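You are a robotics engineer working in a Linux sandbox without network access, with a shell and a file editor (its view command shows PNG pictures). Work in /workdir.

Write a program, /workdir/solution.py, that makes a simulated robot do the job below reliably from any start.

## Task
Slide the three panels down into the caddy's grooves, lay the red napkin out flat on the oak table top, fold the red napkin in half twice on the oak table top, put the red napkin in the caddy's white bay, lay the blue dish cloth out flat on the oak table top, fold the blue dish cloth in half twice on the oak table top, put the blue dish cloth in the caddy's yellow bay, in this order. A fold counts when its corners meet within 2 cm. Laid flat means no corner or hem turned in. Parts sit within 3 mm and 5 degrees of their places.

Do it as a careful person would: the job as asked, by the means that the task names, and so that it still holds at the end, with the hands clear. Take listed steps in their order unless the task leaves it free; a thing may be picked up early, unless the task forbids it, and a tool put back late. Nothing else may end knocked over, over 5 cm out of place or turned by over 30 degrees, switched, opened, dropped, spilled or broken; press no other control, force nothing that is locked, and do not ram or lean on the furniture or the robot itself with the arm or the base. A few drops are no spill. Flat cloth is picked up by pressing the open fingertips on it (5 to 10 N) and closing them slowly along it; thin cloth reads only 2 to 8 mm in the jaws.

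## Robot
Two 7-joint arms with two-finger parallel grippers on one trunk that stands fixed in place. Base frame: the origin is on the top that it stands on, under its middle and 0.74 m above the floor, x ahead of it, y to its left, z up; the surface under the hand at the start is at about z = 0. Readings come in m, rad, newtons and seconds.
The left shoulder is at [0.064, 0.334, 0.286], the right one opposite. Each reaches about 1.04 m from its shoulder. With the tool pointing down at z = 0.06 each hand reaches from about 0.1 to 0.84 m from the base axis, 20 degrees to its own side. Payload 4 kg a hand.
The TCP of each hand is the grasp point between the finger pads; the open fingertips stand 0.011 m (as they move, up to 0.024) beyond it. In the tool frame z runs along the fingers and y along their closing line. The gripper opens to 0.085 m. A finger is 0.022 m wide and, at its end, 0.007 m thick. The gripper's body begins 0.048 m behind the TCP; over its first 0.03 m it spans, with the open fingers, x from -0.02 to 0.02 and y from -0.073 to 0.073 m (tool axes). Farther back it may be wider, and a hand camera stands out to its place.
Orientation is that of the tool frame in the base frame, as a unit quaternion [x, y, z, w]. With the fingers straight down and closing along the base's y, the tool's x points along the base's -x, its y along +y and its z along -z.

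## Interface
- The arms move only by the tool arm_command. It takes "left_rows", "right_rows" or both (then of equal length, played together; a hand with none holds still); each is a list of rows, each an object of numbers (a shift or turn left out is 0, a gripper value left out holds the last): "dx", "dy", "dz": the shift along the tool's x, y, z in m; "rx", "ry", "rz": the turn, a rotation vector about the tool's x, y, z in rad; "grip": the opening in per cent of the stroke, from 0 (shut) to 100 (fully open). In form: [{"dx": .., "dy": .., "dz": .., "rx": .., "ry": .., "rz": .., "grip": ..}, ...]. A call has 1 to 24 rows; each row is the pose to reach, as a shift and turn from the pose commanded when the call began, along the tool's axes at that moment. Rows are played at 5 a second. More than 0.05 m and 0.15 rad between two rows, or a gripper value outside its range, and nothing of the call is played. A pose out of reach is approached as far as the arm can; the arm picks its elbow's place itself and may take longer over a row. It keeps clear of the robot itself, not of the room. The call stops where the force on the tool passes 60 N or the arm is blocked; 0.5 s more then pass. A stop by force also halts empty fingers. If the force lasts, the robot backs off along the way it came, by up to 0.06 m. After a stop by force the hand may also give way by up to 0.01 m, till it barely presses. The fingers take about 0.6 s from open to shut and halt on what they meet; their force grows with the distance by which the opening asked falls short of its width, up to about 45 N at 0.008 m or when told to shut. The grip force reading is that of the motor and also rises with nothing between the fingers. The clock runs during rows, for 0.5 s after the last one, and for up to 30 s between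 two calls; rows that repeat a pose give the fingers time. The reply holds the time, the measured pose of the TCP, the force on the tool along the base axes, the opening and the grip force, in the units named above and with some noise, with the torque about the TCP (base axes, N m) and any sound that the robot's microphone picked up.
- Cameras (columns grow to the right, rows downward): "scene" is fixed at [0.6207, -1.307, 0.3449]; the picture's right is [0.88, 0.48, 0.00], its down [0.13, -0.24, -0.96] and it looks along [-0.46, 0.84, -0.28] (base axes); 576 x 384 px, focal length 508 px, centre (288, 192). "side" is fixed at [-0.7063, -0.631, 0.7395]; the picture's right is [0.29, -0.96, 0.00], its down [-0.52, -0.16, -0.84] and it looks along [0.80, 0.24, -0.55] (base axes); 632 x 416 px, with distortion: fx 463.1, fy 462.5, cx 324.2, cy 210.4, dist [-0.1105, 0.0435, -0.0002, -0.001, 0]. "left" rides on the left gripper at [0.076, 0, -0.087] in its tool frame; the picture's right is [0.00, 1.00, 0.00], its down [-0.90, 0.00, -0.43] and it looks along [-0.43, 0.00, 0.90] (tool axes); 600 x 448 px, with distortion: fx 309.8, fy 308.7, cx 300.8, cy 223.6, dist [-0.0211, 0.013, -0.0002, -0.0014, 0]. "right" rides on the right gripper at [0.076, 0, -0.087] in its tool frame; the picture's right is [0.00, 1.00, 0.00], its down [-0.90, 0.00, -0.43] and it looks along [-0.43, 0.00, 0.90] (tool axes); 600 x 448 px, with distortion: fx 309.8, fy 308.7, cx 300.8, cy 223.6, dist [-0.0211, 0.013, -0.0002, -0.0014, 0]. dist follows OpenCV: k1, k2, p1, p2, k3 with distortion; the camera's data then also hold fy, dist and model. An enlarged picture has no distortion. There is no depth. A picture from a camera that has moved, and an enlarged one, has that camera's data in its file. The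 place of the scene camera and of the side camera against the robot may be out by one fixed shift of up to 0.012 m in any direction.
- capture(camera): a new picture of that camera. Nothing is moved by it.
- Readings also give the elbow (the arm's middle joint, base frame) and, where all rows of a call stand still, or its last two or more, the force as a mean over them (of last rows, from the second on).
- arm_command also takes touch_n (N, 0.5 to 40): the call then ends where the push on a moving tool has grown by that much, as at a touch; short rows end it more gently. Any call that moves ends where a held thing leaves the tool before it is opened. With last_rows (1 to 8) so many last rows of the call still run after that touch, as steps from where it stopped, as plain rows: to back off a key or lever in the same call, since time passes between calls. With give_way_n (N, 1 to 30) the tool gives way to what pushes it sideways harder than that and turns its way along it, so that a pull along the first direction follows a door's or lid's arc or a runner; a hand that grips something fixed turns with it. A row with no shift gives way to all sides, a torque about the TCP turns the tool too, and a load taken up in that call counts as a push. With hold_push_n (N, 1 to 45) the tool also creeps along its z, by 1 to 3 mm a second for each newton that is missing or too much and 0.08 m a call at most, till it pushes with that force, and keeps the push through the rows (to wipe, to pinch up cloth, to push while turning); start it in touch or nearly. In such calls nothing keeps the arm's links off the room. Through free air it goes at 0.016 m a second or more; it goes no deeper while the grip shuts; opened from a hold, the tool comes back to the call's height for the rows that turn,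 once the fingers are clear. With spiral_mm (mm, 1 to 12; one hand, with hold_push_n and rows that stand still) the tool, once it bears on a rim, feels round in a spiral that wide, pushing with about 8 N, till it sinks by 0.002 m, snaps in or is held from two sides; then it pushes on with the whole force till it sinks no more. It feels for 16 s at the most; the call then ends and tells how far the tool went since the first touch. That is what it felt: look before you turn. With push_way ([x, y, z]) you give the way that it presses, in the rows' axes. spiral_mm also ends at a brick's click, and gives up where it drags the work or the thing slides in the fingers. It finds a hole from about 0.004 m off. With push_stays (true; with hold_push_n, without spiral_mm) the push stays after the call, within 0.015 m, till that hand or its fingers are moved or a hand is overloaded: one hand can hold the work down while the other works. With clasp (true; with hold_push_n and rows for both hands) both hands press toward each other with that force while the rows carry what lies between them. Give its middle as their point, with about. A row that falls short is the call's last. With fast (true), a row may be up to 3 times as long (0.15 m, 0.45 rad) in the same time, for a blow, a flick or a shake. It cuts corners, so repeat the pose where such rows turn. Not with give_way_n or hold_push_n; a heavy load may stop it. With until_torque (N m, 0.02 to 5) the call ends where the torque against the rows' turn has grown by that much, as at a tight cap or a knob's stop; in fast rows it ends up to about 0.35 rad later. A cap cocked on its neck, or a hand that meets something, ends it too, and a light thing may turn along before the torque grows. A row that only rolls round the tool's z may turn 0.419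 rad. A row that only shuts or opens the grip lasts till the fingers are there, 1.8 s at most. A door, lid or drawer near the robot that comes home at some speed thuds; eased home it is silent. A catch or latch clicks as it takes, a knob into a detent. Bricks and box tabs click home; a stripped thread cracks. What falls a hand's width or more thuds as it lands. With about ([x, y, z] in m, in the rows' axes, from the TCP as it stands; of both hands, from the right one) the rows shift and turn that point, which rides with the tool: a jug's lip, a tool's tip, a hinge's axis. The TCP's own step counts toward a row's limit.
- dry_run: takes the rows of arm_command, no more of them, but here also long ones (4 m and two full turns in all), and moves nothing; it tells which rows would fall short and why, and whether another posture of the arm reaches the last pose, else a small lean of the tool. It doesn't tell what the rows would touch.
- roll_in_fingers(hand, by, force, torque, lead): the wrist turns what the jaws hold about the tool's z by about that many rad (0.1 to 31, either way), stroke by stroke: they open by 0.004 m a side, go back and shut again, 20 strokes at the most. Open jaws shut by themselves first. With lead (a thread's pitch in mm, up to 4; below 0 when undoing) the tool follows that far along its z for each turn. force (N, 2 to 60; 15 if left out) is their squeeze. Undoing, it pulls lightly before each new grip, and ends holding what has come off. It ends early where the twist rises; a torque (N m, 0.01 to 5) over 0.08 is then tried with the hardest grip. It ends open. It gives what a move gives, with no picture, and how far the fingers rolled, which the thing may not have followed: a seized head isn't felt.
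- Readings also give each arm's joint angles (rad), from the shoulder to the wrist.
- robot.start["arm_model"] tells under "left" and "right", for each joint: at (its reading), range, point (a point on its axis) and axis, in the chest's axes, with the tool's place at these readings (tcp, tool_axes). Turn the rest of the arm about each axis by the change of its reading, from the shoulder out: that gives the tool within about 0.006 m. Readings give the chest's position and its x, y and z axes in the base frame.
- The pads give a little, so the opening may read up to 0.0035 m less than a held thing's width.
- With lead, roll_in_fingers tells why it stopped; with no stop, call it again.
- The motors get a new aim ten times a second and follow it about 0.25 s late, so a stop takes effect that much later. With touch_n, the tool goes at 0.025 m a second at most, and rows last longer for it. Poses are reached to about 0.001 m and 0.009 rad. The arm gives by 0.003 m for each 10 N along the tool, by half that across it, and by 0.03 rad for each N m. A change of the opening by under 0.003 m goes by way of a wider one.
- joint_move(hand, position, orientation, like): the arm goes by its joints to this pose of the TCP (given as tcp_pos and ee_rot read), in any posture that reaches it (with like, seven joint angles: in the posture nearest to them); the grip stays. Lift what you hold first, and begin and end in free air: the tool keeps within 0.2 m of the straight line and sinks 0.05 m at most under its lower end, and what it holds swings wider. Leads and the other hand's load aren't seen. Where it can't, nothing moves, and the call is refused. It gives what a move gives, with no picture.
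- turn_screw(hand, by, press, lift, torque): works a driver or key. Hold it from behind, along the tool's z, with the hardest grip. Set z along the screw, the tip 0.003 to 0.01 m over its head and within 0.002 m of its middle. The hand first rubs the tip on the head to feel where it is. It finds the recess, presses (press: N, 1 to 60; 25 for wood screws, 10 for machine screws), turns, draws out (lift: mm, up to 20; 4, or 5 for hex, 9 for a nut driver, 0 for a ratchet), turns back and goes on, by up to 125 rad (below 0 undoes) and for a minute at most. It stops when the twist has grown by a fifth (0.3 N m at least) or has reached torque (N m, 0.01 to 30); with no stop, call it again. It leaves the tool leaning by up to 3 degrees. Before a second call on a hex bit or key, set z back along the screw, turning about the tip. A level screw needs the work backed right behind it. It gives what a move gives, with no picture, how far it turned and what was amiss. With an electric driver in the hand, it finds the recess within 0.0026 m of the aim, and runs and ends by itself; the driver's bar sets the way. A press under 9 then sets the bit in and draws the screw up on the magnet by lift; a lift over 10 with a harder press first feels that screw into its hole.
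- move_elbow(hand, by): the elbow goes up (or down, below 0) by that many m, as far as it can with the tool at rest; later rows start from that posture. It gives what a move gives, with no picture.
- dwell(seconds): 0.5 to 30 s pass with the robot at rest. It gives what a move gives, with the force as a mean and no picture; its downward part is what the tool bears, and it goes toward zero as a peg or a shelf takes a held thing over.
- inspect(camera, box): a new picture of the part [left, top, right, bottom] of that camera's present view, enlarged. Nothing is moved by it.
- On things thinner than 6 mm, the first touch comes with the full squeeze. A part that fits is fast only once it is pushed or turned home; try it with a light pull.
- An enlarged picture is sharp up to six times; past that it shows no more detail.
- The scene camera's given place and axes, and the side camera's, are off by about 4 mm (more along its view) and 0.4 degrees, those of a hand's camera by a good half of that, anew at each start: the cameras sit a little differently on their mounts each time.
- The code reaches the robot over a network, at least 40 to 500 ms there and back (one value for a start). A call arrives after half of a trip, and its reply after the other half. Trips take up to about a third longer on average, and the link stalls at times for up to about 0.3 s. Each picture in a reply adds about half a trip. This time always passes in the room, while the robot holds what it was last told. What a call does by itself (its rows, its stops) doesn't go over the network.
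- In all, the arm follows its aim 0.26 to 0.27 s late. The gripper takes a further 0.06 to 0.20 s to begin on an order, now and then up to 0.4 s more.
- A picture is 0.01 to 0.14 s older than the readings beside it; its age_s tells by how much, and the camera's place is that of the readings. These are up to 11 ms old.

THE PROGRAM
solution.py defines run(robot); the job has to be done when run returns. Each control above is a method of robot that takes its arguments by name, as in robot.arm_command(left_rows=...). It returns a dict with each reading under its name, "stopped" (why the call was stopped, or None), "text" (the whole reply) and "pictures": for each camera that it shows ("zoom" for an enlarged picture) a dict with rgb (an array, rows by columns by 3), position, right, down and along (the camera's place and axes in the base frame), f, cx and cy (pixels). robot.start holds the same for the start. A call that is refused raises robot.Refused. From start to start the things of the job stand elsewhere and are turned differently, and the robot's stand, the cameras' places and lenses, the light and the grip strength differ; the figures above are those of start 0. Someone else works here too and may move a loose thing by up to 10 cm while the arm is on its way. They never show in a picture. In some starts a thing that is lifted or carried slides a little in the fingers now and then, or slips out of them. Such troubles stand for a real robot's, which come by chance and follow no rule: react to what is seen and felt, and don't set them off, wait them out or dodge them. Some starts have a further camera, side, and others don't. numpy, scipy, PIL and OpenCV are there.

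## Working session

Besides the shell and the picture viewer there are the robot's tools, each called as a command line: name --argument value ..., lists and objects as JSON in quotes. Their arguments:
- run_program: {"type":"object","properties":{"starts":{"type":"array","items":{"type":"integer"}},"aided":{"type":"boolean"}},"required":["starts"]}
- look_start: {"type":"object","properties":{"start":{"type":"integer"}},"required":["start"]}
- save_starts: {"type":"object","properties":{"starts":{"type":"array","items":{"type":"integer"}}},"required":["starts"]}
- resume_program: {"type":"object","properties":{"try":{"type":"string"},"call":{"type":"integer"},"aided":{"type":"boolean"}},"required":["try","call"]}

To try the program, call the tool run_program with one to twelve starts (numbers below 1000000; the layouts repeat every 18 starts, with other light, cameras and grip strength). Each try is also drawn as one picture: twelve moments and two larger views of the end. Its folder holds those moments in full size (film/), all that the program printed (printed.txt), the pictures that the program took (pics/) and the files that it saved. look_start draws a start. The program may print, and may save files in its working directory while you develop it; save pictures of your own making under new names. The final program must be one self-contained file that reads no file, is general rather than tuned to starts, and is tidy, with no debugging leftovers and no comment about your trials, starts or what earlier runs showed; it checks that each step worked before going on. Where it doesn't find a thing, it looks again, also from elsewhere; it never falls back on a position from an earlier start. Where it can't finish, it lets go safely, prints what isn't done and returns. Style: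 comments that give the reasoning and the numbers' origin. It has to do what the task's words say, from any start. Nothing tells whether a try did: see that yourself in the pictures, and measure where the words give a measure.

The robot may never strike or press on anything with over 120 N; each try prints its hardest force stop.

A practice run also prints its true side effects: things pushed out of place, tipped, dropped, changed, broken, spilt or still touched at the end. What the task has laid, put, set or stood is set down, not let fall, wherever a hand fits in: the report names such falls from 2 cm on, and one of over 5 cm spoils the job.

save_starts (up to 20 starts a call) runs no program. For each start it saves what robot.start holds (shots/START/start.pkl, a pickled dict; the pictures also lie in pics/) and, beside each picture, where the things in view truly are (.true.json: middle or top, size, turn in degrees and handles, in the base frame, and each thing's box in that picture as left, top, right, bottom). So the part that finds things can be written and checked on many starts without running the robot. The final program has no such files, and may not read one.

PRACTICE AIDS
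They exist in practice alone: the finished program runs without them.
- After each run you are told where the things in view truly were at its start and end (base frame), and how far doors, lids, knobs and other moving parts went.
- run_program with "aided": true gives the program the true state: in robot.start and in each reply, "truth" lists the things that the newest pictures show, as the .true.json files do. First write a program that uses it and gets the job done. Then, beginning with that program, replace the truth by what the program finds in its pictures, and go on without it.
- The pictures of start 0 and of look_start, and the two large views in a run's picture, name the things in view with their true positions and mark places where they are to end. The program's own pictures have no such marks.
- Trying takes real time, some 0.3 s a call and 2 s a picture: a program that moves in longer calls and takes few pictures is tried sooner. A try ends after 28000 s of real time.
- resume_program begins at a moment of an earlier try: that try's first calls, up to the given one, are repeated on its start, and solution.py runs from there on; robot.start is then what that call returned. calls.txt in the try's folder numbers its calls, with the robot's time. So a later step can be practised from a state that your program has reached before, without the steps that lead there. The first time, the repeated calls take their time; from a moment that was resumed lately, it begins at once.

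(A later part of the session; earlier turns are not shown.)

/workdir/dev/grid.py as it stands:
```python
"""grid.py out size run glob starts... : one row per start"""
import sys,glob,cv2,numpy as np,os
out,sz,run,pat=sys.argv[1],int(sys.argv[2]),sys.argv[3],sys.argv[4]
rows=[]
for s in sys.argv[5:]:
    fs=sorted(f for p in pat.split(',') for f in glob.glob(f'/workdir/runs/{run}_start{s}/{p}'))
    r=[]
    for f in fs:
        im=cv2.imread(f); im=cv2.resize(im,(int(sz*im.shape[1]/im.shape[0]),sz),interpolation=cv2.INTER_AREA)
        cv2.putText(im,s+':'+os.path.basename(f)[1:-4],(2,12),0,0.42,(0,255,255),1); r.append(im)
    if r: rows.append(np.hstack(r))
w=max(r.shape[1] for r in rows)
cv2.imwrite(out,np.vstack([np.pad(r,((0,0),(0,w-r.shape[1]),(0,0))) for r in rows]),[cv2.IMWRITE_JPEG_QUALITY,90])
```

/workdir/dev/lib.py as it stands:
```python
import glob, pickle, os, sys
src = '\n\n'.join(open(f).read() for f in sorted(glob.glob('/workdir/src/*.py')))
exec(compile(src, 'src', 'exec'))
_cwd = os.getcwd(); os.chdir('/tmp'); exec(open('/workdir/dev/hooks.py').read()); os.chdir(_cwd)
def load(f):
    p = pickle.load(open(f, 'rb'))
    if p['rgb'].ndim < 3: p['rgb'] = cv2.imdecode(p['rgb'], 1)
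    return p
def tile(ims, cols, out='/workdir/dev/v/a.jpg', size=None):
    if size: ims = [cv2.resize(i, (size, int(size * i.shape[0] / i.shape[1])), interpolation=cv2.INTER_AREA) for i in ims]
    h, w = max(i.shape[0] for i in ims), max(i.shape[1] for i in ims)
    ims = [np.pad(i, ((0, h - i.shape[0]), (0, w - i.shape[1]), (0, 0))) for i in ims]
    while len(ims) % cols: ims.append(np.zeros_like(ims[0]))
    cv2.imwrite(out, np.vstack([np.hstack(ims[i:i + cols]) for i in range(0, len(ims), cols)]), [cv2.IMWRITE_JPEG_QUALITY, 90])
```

```bash
cd /workdir && cat > dev/t7.py <<'EOF'
import glob, re, cv2, numpy as np, sys, os
exec(open('/workdir/dev/lib.py').read())
run, kind = sys.argv[1], sys.argv[2]
rows = []
for f in sorted(glob.glob(f'/workdir/runs/{run}_start*/x*_g_{kind}.jpg')):
    d = os.path.dirname(f); n = int(os.path.basename(f)[1:4])
    ims = []
    for k in (-1, 0, 1, 3, 2, 4):
        g = glob.glob(f'{d}/x{n + k:03d}_*.jpg')
        im = cv2.imread(g[0]) if g else np.zeros((200, 200, 3), np.uint8)
        im = cv2.resize(im, (int(200 * im.shape[1] / im.shape[0]), 200), interpolation=cv2.INTER_AREA)
        cv2.putText(im, d.split('start')[1] + ':' + (os.path.basename(g[0])[1:-4] if g else ''), (2, 12), 0, 0.42, (0, 255, 255), 1)
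        ims.append(im)
    rows.append(np.hstack(ims))
tile(rows, 1)
print(len(rows))
EOF
python3 dev/t7.py 009 Spoa; grep -h -B2 TROUBLE runs/009_start*/log.txt | cut -c1-200 | head -120
```

```text
5
#103 t=239 RESULT Spoa ['3', '19'] area 709
#107 t=256 pinched real=629 l [0.516, 0.102, 0.025] w0.0000 F[0.3, -0.7, 7.1] | r [0.524, -0.102, 0.025] w0.0022 F[0.4, 0.4, 7.1]
#107 t=256 TROUBLE a pinch missed
#116 t=283 pinched real=693 l [0.315, 0.043, 0.025] w0.0000 F[0.2, 1.4, 7.2] | r [0.329, -0.132, 0.025] w0.0022 F[0.2, 0.0, 7.4]
#116 t=283 TROUBLE a pinch missed
--
#49 t=114 RESULT Ppoa ['4', '4'] area 758
#54 t=134 pinched real=250 l [0.477, 0.055, 0.026] w0.0000 F[-0.6, -1.1, 7.2] | r [0.465, -0.158, 0.026] w0.0021 F[-0.3, 0.8, 7.1]
#54 t=134 TROUBLE a pinch missed
#65 t=167 pinched real=318 l [0.286, 0.091, 0.026] w0.0030 F[8.5, -0.1, 7.0] | r [0.469, 0.077, 0.026] w0.0029 F[-9.1, 1.3, 7.3]
#67 t=172 taut real=338 l [0.219, 0.049, 0.344] w0.0016 F[0.3, -6.0, -0.3] | r [0.222, -0.131, 0.34] w0.0027 F[-0.2, 5.7, 1.0]
#71 t=180 TROUBLE the arms would meet
--
#100 t=252 pinched real=531 l [0.501, 0.086, 0.026] w0.0021 F[-0.8, -4.6, 7.2] | r [0.501, -0.145, 0.025] w0.0029 F[-1.5, 5.1, 7.0]
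#102 t=258 taut real=550 l [0.221, 0.075, 0.342] w0.0021 F[0.1, -3.1, -0.3] | r [0.219, -0.154, 0.34] w0.0029 F[-1.0, 4.1, -0.2]
#106 t=265 TROUBLE the arms would meet
--
#92 t=213 pinched real=476 l [0.533, -0.098, 0.026] w0.0061 F[-8.4, 0.5, 7.3] | r [0.362, -0.11, 0.026] w0.0069 F[9.4, -1.0, 7.0]
#93 t=214 ['stopped in row 4 (right hand): the held thing left the tool; the commanded pose is now the measured one']
#93 t=214 TROUBLE stopped in row 4 (right hand): the held thing left the tool; the commanded pose is now the measured one
--
#8 t=24 pinched real=30 l [0.38, 0.478, 0.299] w0.0850 F[0.0, -0.0, -0.1] | r [0.477, -0.751, 0.025] w0.0000 F[-0.5, -0.8, 7.2]
#8 t=24 TROUBLE the pinch missed
#17 t=48 pinched real=67 l [0.378, 0.481, 0.298] w0.0850 F[0.0, -0.0, -0.1] | r [0.476, -0.747, 0.025] w0.0026 F[-0.7, -1.2, 7.0]
#28 t=86 pinched real=140 l [0.466, -0.048, 0.026] w0.0023 F[-1.7, 0.6, 7.1] | r [0.321, -0.171, 0.026] w0.0003 F[1.1, 1.9, 7.4]
#28 t=86 TROUBLE a pinch missed
--
#42 t=124 released real=221 l [0.528, 0.056, 0.03] w0.0020 F[0.5, -0.1, 0.1] | r [0.529, -0.138, 0.03] w0.0019 F[-0.3, 0.0, 0.2]
#51 t=155 pinched real=262 l [0.313, 0.094, 0.025] w0.0000 F[0.1, -1.2, 7.1] | r [0.299, -0.117, 0.026] w0.0028 F[0.8, 1.7, 7.0]
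#51 t=155 TROUBLE a pinch missed
--
#76 t=212 RESULT Spoa ['7', '25'] area 726
#81 t=234 pinched real=460 l [0.324, 0.07, 0.025] w0.0024 F[0.6, -1.3, 7.1] | r [0.317, -0.147, 0.025] w0.0002 F[-0.7, 0.8, 7.1]
#81 t=234 TROUBLE a pinch missed
--
#93 t=267 taut real=536 l [0.22, 0.067, 0.342] w0.0024 F[-0.5, -1.7, -0.2] | r [0.221, -0.149, 0.344] w0.0013 F[-0.8, 1.5, 0.2]
#94 t=270 ['stopped in row 11 (right hand): the held thing left the tool; the commanded pose is now the measured one']
#94 t=270 TROUBLE stopped in row 11 (right hand): the held thing left the tool; the commanded pose is now the measured one
--
#129 t=370 pinched real=850 l [0.311, 0.052, 0.029] w0.0025 F[-0.5, -10.1, 7.4] | r [0.311, -0.134, 0.026] w0.0035 F[-0.8, 9.6, 7.1]
#131 t=376 taut real=869 l [0.58, 0.05, 0.338] w0.0020 F[-0.5, -3.9, 0.2] | r [0.576, -0.128, 0.338] w0.0024 F[0.1, 3.6, -0.1]
#135 t=384 TROUBLE the arms would meet
--
#63 t=149 pinched real=293 l [0.49, 0.103, 0.025] w0.0017 F[-1.4, -2.3, 7.3] | r [0.476, -0.117, 0.025] w0.0019 F[-1.1, 2.8, 7.3]
#65 t=154 taut real=314 l [0.218, 0.11, 0.34] w0.0017 F[0.3, -2.8, 0.0] | r [0.222, -0.111, 0.342] w0.0019 F[0.0, 3.0, 1.0]
#69 t=161 TROUBLE the arms would meet
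--
#69 t=176 pinched real=363 l [0.242, 0.072, 0.026] w0.0028 F[-0.1, -8.6, 7.0] | r [0.244, -0.116, 0.028] w0.0043 F[-1.3, 8.8, 7.5]
#71 t=181 taut real=385 l [0.578, 0.05, 0.337] w0.0020 F[0.5, -3.4, -0.8] | r [0.579, -0.128, 0.338] w0.0022 F[0.1, 3.0, 0.4]
#74 t=186 TROUBLE the arms would meet
#84 t=216 pinched real=469 l [0.292, -0.139, 0.025] w0.0028 F[1.2, 0.3, 7.1] | r [0.512, -0.156, 0.025] w0.0001 F[-1.6, -0.4, 7.0]
#84 t=216 TROUBLE a pinch missed
--
#113 t=273 pinched real=610 l [0.373, 0.094, 0.028] w0.0025 F[-1.1, -4.7, 7.4] | r [0.327, -0.092, 0.026] w0.0025 F[0.4, 4.6, 7.2]
#115 t=278 taut real=629 l [0.58, 0.054, 0.338] w0.0025 F[-0.2, -4.9, 0.3] | r [0.578, -0.13, 0.337] w0.0025 F[-0.4, 4.3, -0.8]
#119 t=284 TROUBLE the arms would meet
--
#37 t=104 released real=214 l [0.269, 0.118, 0.03] w0.0015 F[0.2, 1.0, 0.1] | r [0.269, -0.118, 0.03] w0.0019 F[0.0, 0.9, -0.4]
#47 t=133 pinched real=253 l [0.492, 0.085, 0.025] w0.0023 F[-0.4, 0.3, 7.0] | r [0.481, -0.114, 0.025] w0.0000 F[0.0, 0.6, 7.0]
#47 t=133 TROUBLE a pinch missed
#57 t=162 pinched real=314 l [0.479, -0.132, 0.026] w0.0041 F[-7.2, 0.7, 7.3] | r [0.294, -0.127, 0.026] w0.0037 F[8.2, -1.0, 7.1]
#59 t=168 taut real=335 l [0.221, 0.091, 0.34] w0.0025 F[0.3, -4.2, -0.3] | r [0.22, -0.089, 0.343] w0.0023 F[-0.3, 4.8, -0.4]
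#62 t=173 TROUBLE the arms would meet
--
#90 t=240 pinched real=524 l [0.5, 0.102, 0.025] w0.0017 F[-1.0, -3.1, 7.1] | r [0.495, -0.123, 0.025] w0.0028 F[-0.7, 3.4, 7.0]
#92 t=245 taut real=543 l [0.221, 0.116, 0.342] w0.0017 F[-0.2, -2.8, 0.5] | r [0.221, -0.116, 0.342] w0.0026 F[0.1, 2.0, -1.0]
#96 t=252 TROUBLE the arms would meet
--
#8 t=22 pinched real=29 l [0.379, 0.48, 0.3] w0.0851 F[-0.0, 0.1, -0.1] | r [0.421, -0.73, 0.025] w0.0020 F[-0.9, -0.9, 7.0]
#11 t=34 ['stopped in row 20 (right hand): the held thing left the tool; the commanded pose is now the measured one']
#11 t=34 TROUBLE stopped in row 20 (right hand): the held thing left the tool; the commanded pose is now the measured one
--
#73 t=180 pinched real=360 l [0.468, 0.09, 0.025] w0.0020 F[-0.1, -1.0, 7.1] | r [0.46, -0.115, 0.025] w0.0017 F[-0.8, 1.2, 7.2]
#74 t=183 ['stopped in row 12 (right hand): the held thing left the tool; the commanded pose is now the measured one']
#74 t=183 TROUBLE stopped in row 12 (right hand): the held thing left the tool; the commanded pose is now the measured one
--
#127 t=344 pinched real=855 l [0.321, 0.126, 0.025] w0.0084 F[-1.0, -4.2, 7.1] | r [0.303, -0.061, 0.025] w0.0078 F[0.2, 3.8, 7.1]
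#129 t=349 taut real=875 l [0.58, 0.092, 0.34] w0.0052 F[0.5, -3.6, -0.1] | r [0.58, -0.092, 0.339] w0.0068 F[-0.1, 3.4, 0.8]
#133 t=357 TROUBLE the arms would meet
#143 t=389 pinched real=958 l [0.287, -0.101, 0.025] w0.0028 F[3.0, 1.3, 7.2] | r [0.507, -0.125, 0.025] w0.0015 F[-2.2, 1.0, 7.2]
#144 t=394 ['stopped in row 18 (right hand): the held thing left the tool; the commanded pose is now the measured one']
#144 t=394 TROUBLE stopped in row 18 (right hand): the held thing left the tool; the commanded pose is now the measured one
--
#8 t=22 pinched real=30 l [0.381, 0.48, 0.301] w0.0854 F[-0.0, -0.0, 0.0] | r [0.45, -0.761, 0.026] w0.0000 F[-0.5, -1.3, 7.1]
#8 t=22 TROUBLE the pinch missed
--
#42 t=113 ['stopped in row 7 (left hand): the held thing left the tool; the commanded pose is now the measured one']
#42 t=113 pinched real=211 l [0.374, 0.118, 0.027] w0.0000 F[-1.3, -3.3, 7.8] | r [0.337, -0.081, 0.026] w0.0070 F[0.5, 3.4, 7.5]
#42 t=113 TROUBLE a pinch missed
--
#93 t=230 pinched real=521 l [0.574, 0.089, 0.026] w0.0024 F[0.4, -2.7, 6.9] | r [0.56, -0.075, 0.026] w0.0022 F[0.2, 1.8, 7.0]
#95 t=235 taut real=540 l [0.22, 0.081, 0.341] w0.0023 F[0.6, -3.0, 0.0] | r [0.219, -0.081, 0.34] w0.0022 F[-0.7, 2.7, -0.4]
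#97 t=239 TROUBLE the arms would meet
--
#148 t=356 pinched real=882 l [0.337, 0.126, 0.026] w0.0034 F[-1.2, -8.4, 7.1] | r [0.32, -0.056, 0.026] w0.0025 F[0.7, 7.9, 7.1]
#150 t=362 taut real=898 l [0.578, 0.09, 0.34] w0.0021 F[0.1, -3.5, 0.1] | r [0.58, -0.087, 0.336] w0.0022 F[-0.4, 3.5, 0.2]
#153 t=367 TROUBLE the arms would meet
--
#37 t=106 released real=226 l [0.53, 0.074, 0.03] w0.0023 F[-0.5, -0.3, -0.2] | r [0.53, -0.152, 0.029] w0.0020 F[0.0, -0.1, -0.1]
#45 t=130 pinched real=273 l [0.311, 0.059, 0.025] w0.0002 F[0.3, -0.9, 6.9] | r [0.324, -0.166, 0.026] w0.0028 F[0.0, 1.5, 7.3]
#45 t=130 TROUBLE a pinch missed
--
#76 t=206 pinched real=465 l [0.319, 0.056, 0.027] w0.0023 F[0.4, -2.2, 7.4] | r [0.335, -0.143, 0.026] w0.0082 F[-0.5, 3.2, 7.3]
#78 t=212 taut real=484 l [0.582, 0.057, 0.339] w0.0019 F[0.0, -2.7, -0.7] | r [0.58, -0.139, 0.341] w0.0025 F[0.0, 1.9, 0.1]
#82 t=218 TROUBLE the arms would meet
--
#131 t=330 pinched real=815 l [0.255, -0.035, 0.026] w0.0025 F[0.4, 0.0, 8.1] | r [0.467, -0.026, 0.026] w0.0023 F[0.0, -0.0, 8.1]
#132 t=332 ['left hand out of reach, approached as far as the arm can: row 6 (row 6: the arm would meet the other arm; short by 0.003 m and 0.0 rad)']
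#132 t=332 TROUBLE a hand fell short
#138 t=345 TROUBLE the fold line is out of reach
```

View /workdir/dev/v/a.jpg

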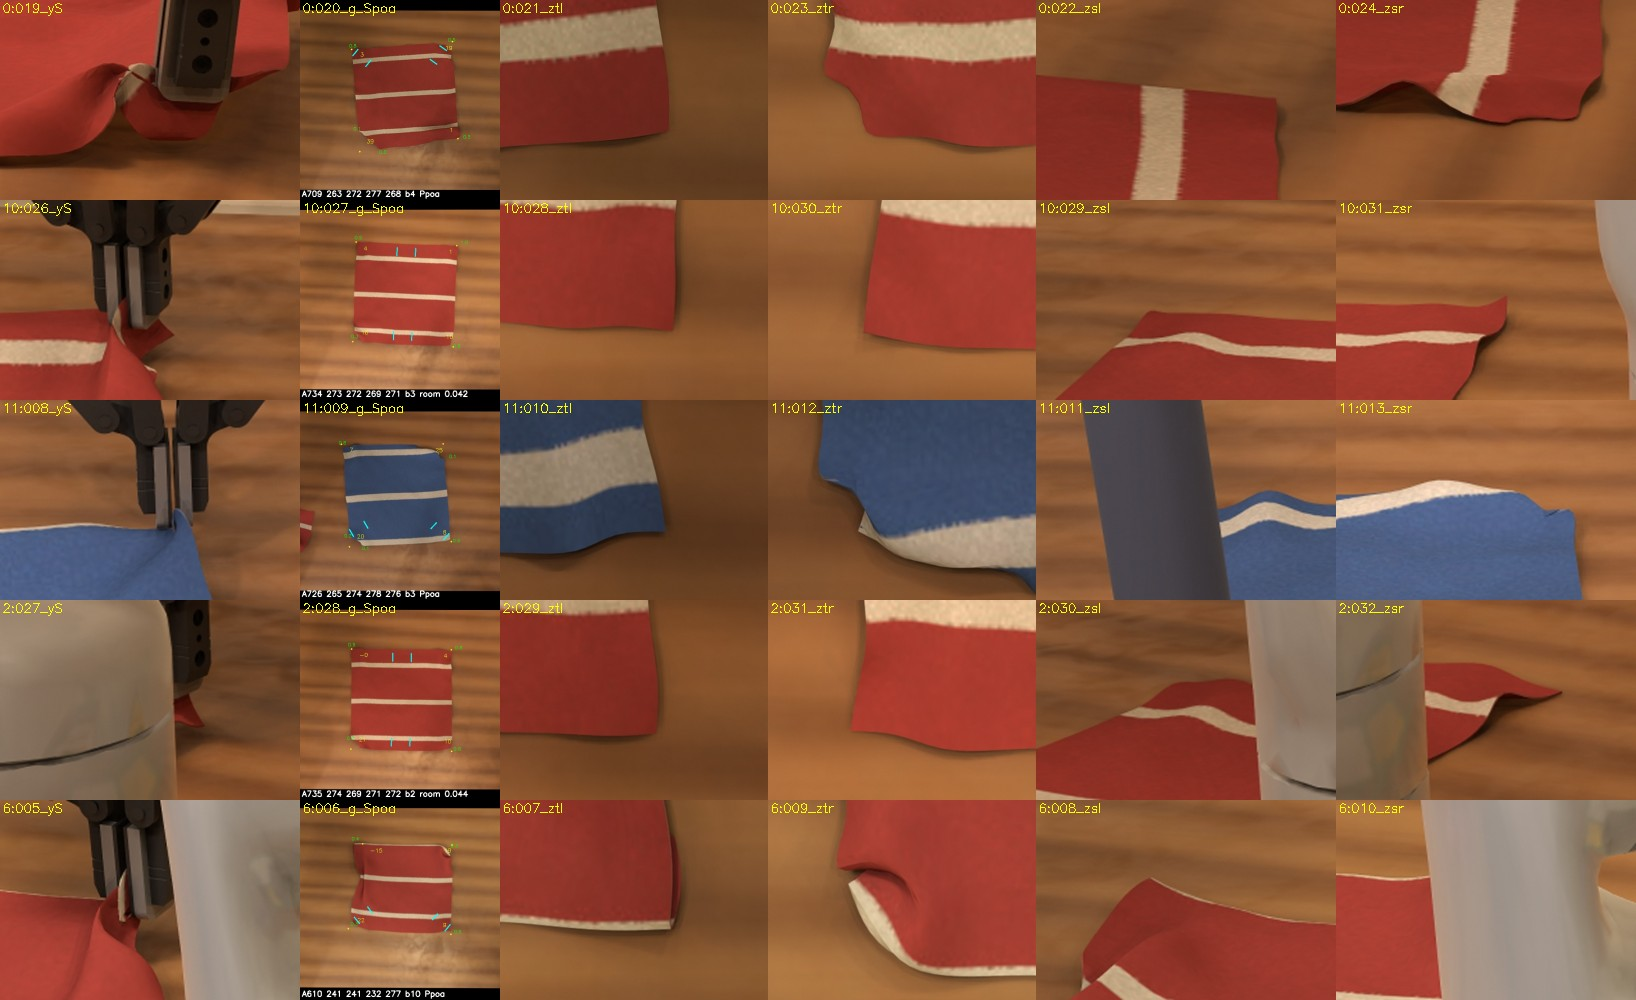

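```bash
cd /workdir && python3 dev/t7.py 009 Ppoa; cp dev/v/a.jpg dev/v/b.jpg; python3 dev/t7.py 009 Ssaw; python3 -c "
import cv2,numpy as np
a=cv2.imread('dev/v/b.jpg'); b=cv2.imread('dev/v/a.jpg'); w=max(a.shape[1],b.shape[1])
cv2.imwrite('dev/v/a.jpg',np.vstack([np.pad(i,((0,0),(0,w-i.shape[1]),(0,0))) for i in (a,b)]))"
```

```text
3
5
```

View /workdir/dev/v/a.jpg

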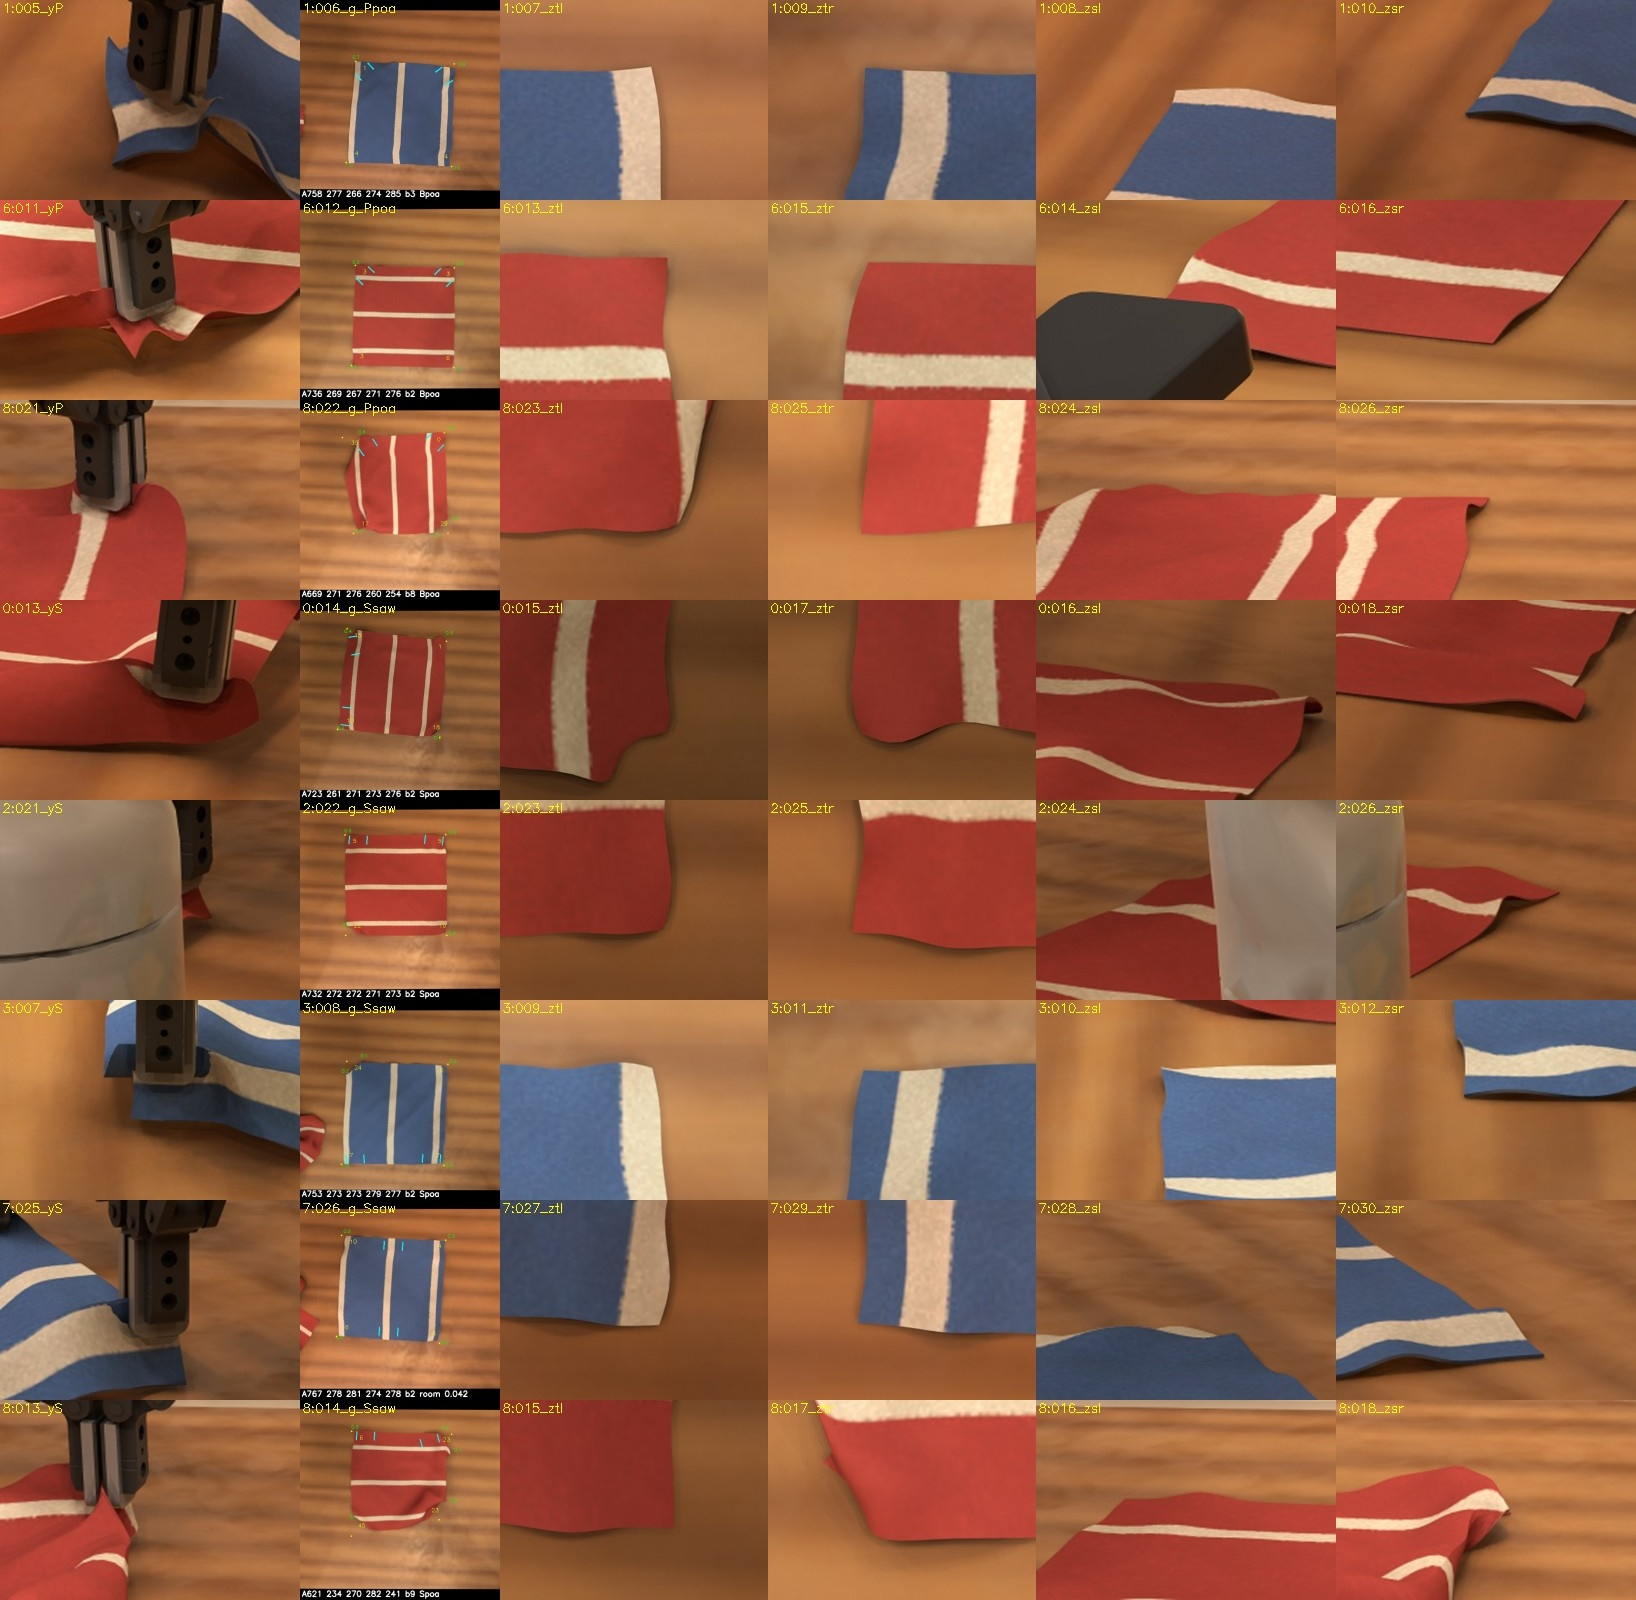

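```bash
cd /workdir && cat > dev/t8.py <<'EOF'
import glob, re, cv2, numpy as np, sys, os
exec(open('/workdir/dev/lib.py').read())
for s in range(12):
    d = f'/workdir/runs/009_start{s}'
    print(s, ' '.join(os.path.basename(f)[1:-4] for f in sorted(glob.glob(d + '/x*.jpg')) if '_zt' not in f and '_zs' not in f))
    L = [l for l in open(d + '/log.txt') if 'pinched' in l]
    print('    ', ' '.join('/'.join('%.1f' % (1000 * float(w)) for w in re.findall(r' w([0-9.]+)', l)) for l in L))
EOF
python3 dev/t8.py; python3 dev/grid.py dev/v/a.jpg 190 009 'x*fold*.jpg,x*_zT*.jpg,x*_fT*.jpg' 0 1 2 3 4 6 7 8 9 10 11
```

```text
0 001_first 002_it 003_yD 004_it 005_yD 006_it 007_yD 008_g_Dsaw 013_yS 014_g_Ssaw 019_yS 020_g_Spoa 025_it 026_it 027_zhang 028_fold1 029_zhang 030_fold2 031_zT1 032_fT1
     1.9/85.3 2.4/2.3 2.3/2.1 2.3/2.5 2.4/1.9 1.6/3.3 0.0/2.2 0.0/2.2 2.0/2.2 2.0/3.6 85.4/2.9
1 001_first 002_it 003_yD 004_it 005_yP 006_g_Ppoa 011_it 012_yS 013_it 014_yD 015_g_Dlean 020_yD 021_it 022_zhang 023_fold1 024_zhang 025_fold2 026_zT1 027_fT1 028_zT3 029_fT3
     85.2/2.1 5.9/2.8 1.8/1.8 0.0/2.1 3.0/2.9 2.5/3.1 2.1/2.9 2.5/2.8 3.1/3.8 84.9/4.1 84.9/8.3
2 001_first 002_it 003_yD 004_it 005_yD 006_it 007_yD 008_g_Dlean 013_yD 014_it 015_yD 016_g_Dsaw 021_yS 022_g_Ssaw 027_yS 028_g_Spoa 033_zhang 034_fold1 035_zhang 036_fold2
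     2.2/85.2 2.1/2.8 1.7/2.3 2.4/2.1 1.7/1.9 2.0/2.4 2.5/2.0 2.0/2.4 2.2/1.9 2.4/3.5
3 001_first 002_it 003_yD 004_it 005_yD 006_it 007_yS 008_g_Ssaw 013_yS 014_it 015_it 016_yB 017_g_Bpoa 022_yS 023_it 024_yD 025_g_Dlean 030_zhang 031_fold1 032_zhang 033_fold2 034_zT4 035_fT4 036_zT1 037_fT1 038_zT3 039_fT3
     85.3/1.9 4.1/1.9 2.5/2.3 3.3/2.4 2.8/4.3 2.8/0.1 2.1/2.3 2.5/2.5 3.2/1.9 2.5/2.9 2.7/4.2 85.4/4.2 85.4/3.7 85.4/8.5
4 001_first 002_it 003_yD 004_it 005_yD 006_it 007_it 008_yS 009_it 010_yD 011_g_Dlean 016_yD 017_it 018_yD 019_g_Dsaw 024_zhang 025_fold1 026_zhang 027_fold2
     2.4/85.3 2.9/3.2 1.5/2.3 2.3/0.0 4.1/3.7 1.8/2.6 1.7/2.8 2.6/3.9 2.6/2.1 1.9/2.0
5 001_first 002_first
     85.1/2.0
6 001_first 002_it 003_yD 004_it 005_yS 006_g_Spoa 011_yP 012_g_Ppoa 017_it 018_yD 019_it 020_yD 021_it 022_yD 023_it 024_yS 025_it 026_it 027_it 028_yD 029_it
     2.4/85.2 6.2/10.7 1.9/3.2 2.1/2.2 2.0/1.7 2.7/2.1 2.0/2.2 2.8/1.6 8.4/7.8 2.8/1.5 1.8/84.6 3.3/2.8
7 001_first 002_first 003_it 004_yD 005_it 006_it 007_yD 008_g_Dlean 013_yD 014_g_Dpull 019_yD 020_g_Dsaw 025_yS 026_g_Ssaw 031_zhang 032_fold1 033_zhang 034_fold2 035_zT3 036_fT3
     85.4/0.0 85.4/3.1 3.2/2.0 0.0/7.0 2.7/3.0 2.9/3.0 2.2/2.4 3.0/8.5 2.9/2.4 2.5/4.0 85.2/8.8
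8 001_first 002_it 003_yD 004_it 005_yD 006_it 007_yD 008_g_Dsaw 013_yS 014_g_Ssaw 019_yS 020_it 021_yP 022_g_Ppoa 027_yB 028_g_Bpoa 033_yS 034_it 035_yD 036_g_Dlean 041_zhang 042_fold1 043_zhang 044_fold2
     2.3/85.0 2.1/2.4 1.8/3.6 2.6/1.9 2.5/3.2 2.4/2.2 2.1/2.2 0.9/2.5 3.4/2.5 2.3/2.4 2.6/2.0 2.5/1.9
9 001_first 002_it 003_yD 004_it 005_yD 006_it 007_it 008_yB 009_g_Bpoa 014_yS 015_it 016_yD 017_g_Dlean 022_yD 023_g_Dpull 028_fold1 029_fold2
     84.9/1.7 3.0/2.2 2.3/2.0 0.2/2.8 2.4/1.5 2.3/8.2 3.2/2.9 3.8/2.7 2.5/2.3
10 001_first 002_it 003_yD 004_it 005_yD 006_g_Dlean 011_yD 012_g_Dpull 017_yD 018_g_Dsaw 023_it 024_yD 025_it 026_yS 027_g_Spoa 032_zhang 033_fold1 034_zhang 035_fold2 036_zT4 037_fT4 038_zT2 039_fT2
     2.9/85.5 2.1/3.4 2.4/3.9 3.4/3.9 2.4/2.7 6.1/6.9 4.4/3.6 2.9/2.0 2.7/3.1 3.6/2.9 85.0/2.3 85.0/3.2
11 001_first 002_first 003_it 004_it 005_yD 006_it 007_it 008_yS 009_g_Spoa 014_it 015_it 016_yD 017_it 018_yD 019_it 020_yS 021_it 022_yD 023_g_Dlean 028_zhang 029_fold1 030_zhang 031_fold2 032_zT4 033_fT4 034_zT1 035_fT1 036_zT3 037_fT3
     85.0/0.0 85.0/2.6 2.3/0.3 2.4/1.9 0.0/2.8 2.6/1.6 2.4/0.2 2.4/1.3 2.0/2.8 2.8/2.9 2.5/3.5 2.9/3.1 2.4/2.8 4.9/4.1 85.3/3.7 85.3/7.8 85.3/4.0
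```

View /workdir/dev/v/a.jpg

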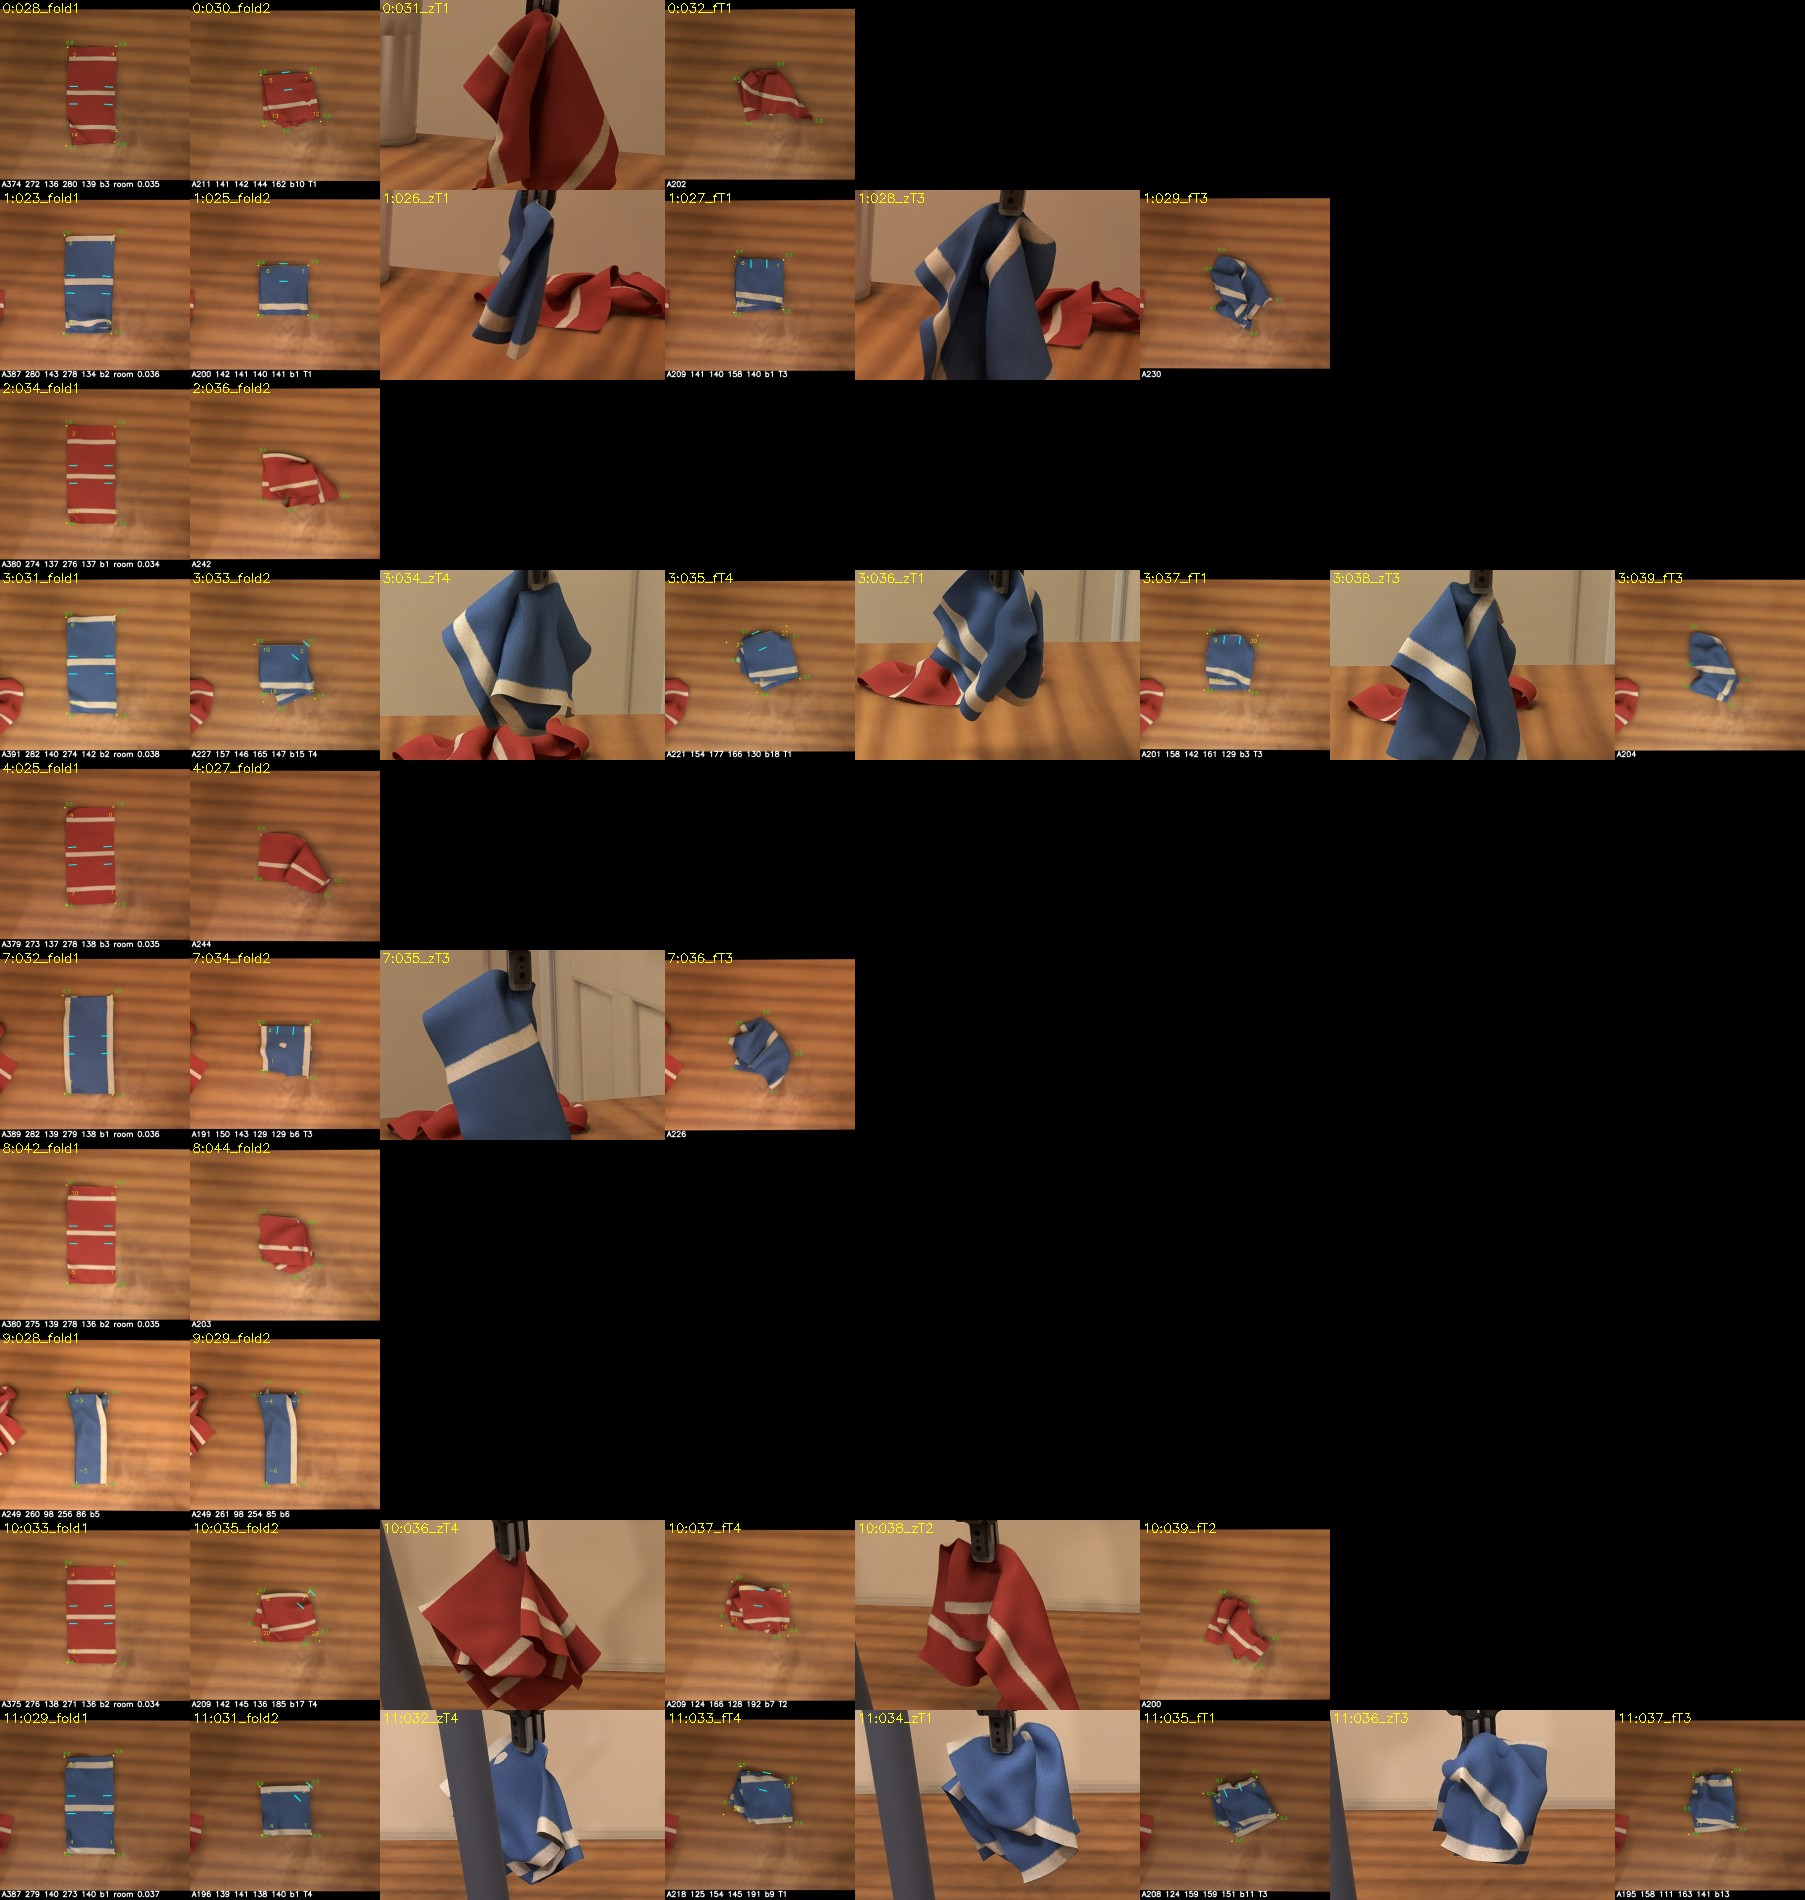

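```bash
cd /workdir && cat > dev/t9.py <<'EOF'
import glob, re, cv2, numpy as np, sys, os
exec(open('/workdir/dev/lib.py').read())
ims = []
for f in sorted(glob.glob('/workdir/runs/00[89]_start*/x*_fold2*.jpg')):
    d = os.path.dirname(f); n = int(os.path.basename(f)[1:4]); r = []
    if not glob.glob(f'{d}/x{n - 1:03d}_zhang.jpg'): continue
    for k in (-2, -1, 0):
        g = glob.glob(f'{d}/x{n + k:03d}_*.jpg'); im = cv2.imread(g[0])
        if k != -1: im = im[110:430, 150:390]
        im = cv2.resize(im, (int(260 * im.shape[1] / im.shape[0]), 260), interpolation=cv2.INTER_AREA)
        cv2.putText(im, d.split('/')[-1] + ':' + os.path.basename(g[0])[5:-4], (2, 12), 0, 0.42, (0, 255, 255), 1); r.append(im)
    ims.append(np.hstack(r))
tile(ims, 2); print(len(ims))
EOF
python3 dev/t9.py; grep -n "fold" dev/exp6.py | head -20
```

```text
10
114:    safely(job, job.fold, cl, -Y, WORK); cl = job.look(WORK, 'fold1')
115:    safely(job, job.fold, cl, X, WORK); cl = job.look(WORK, 'fold2')
```

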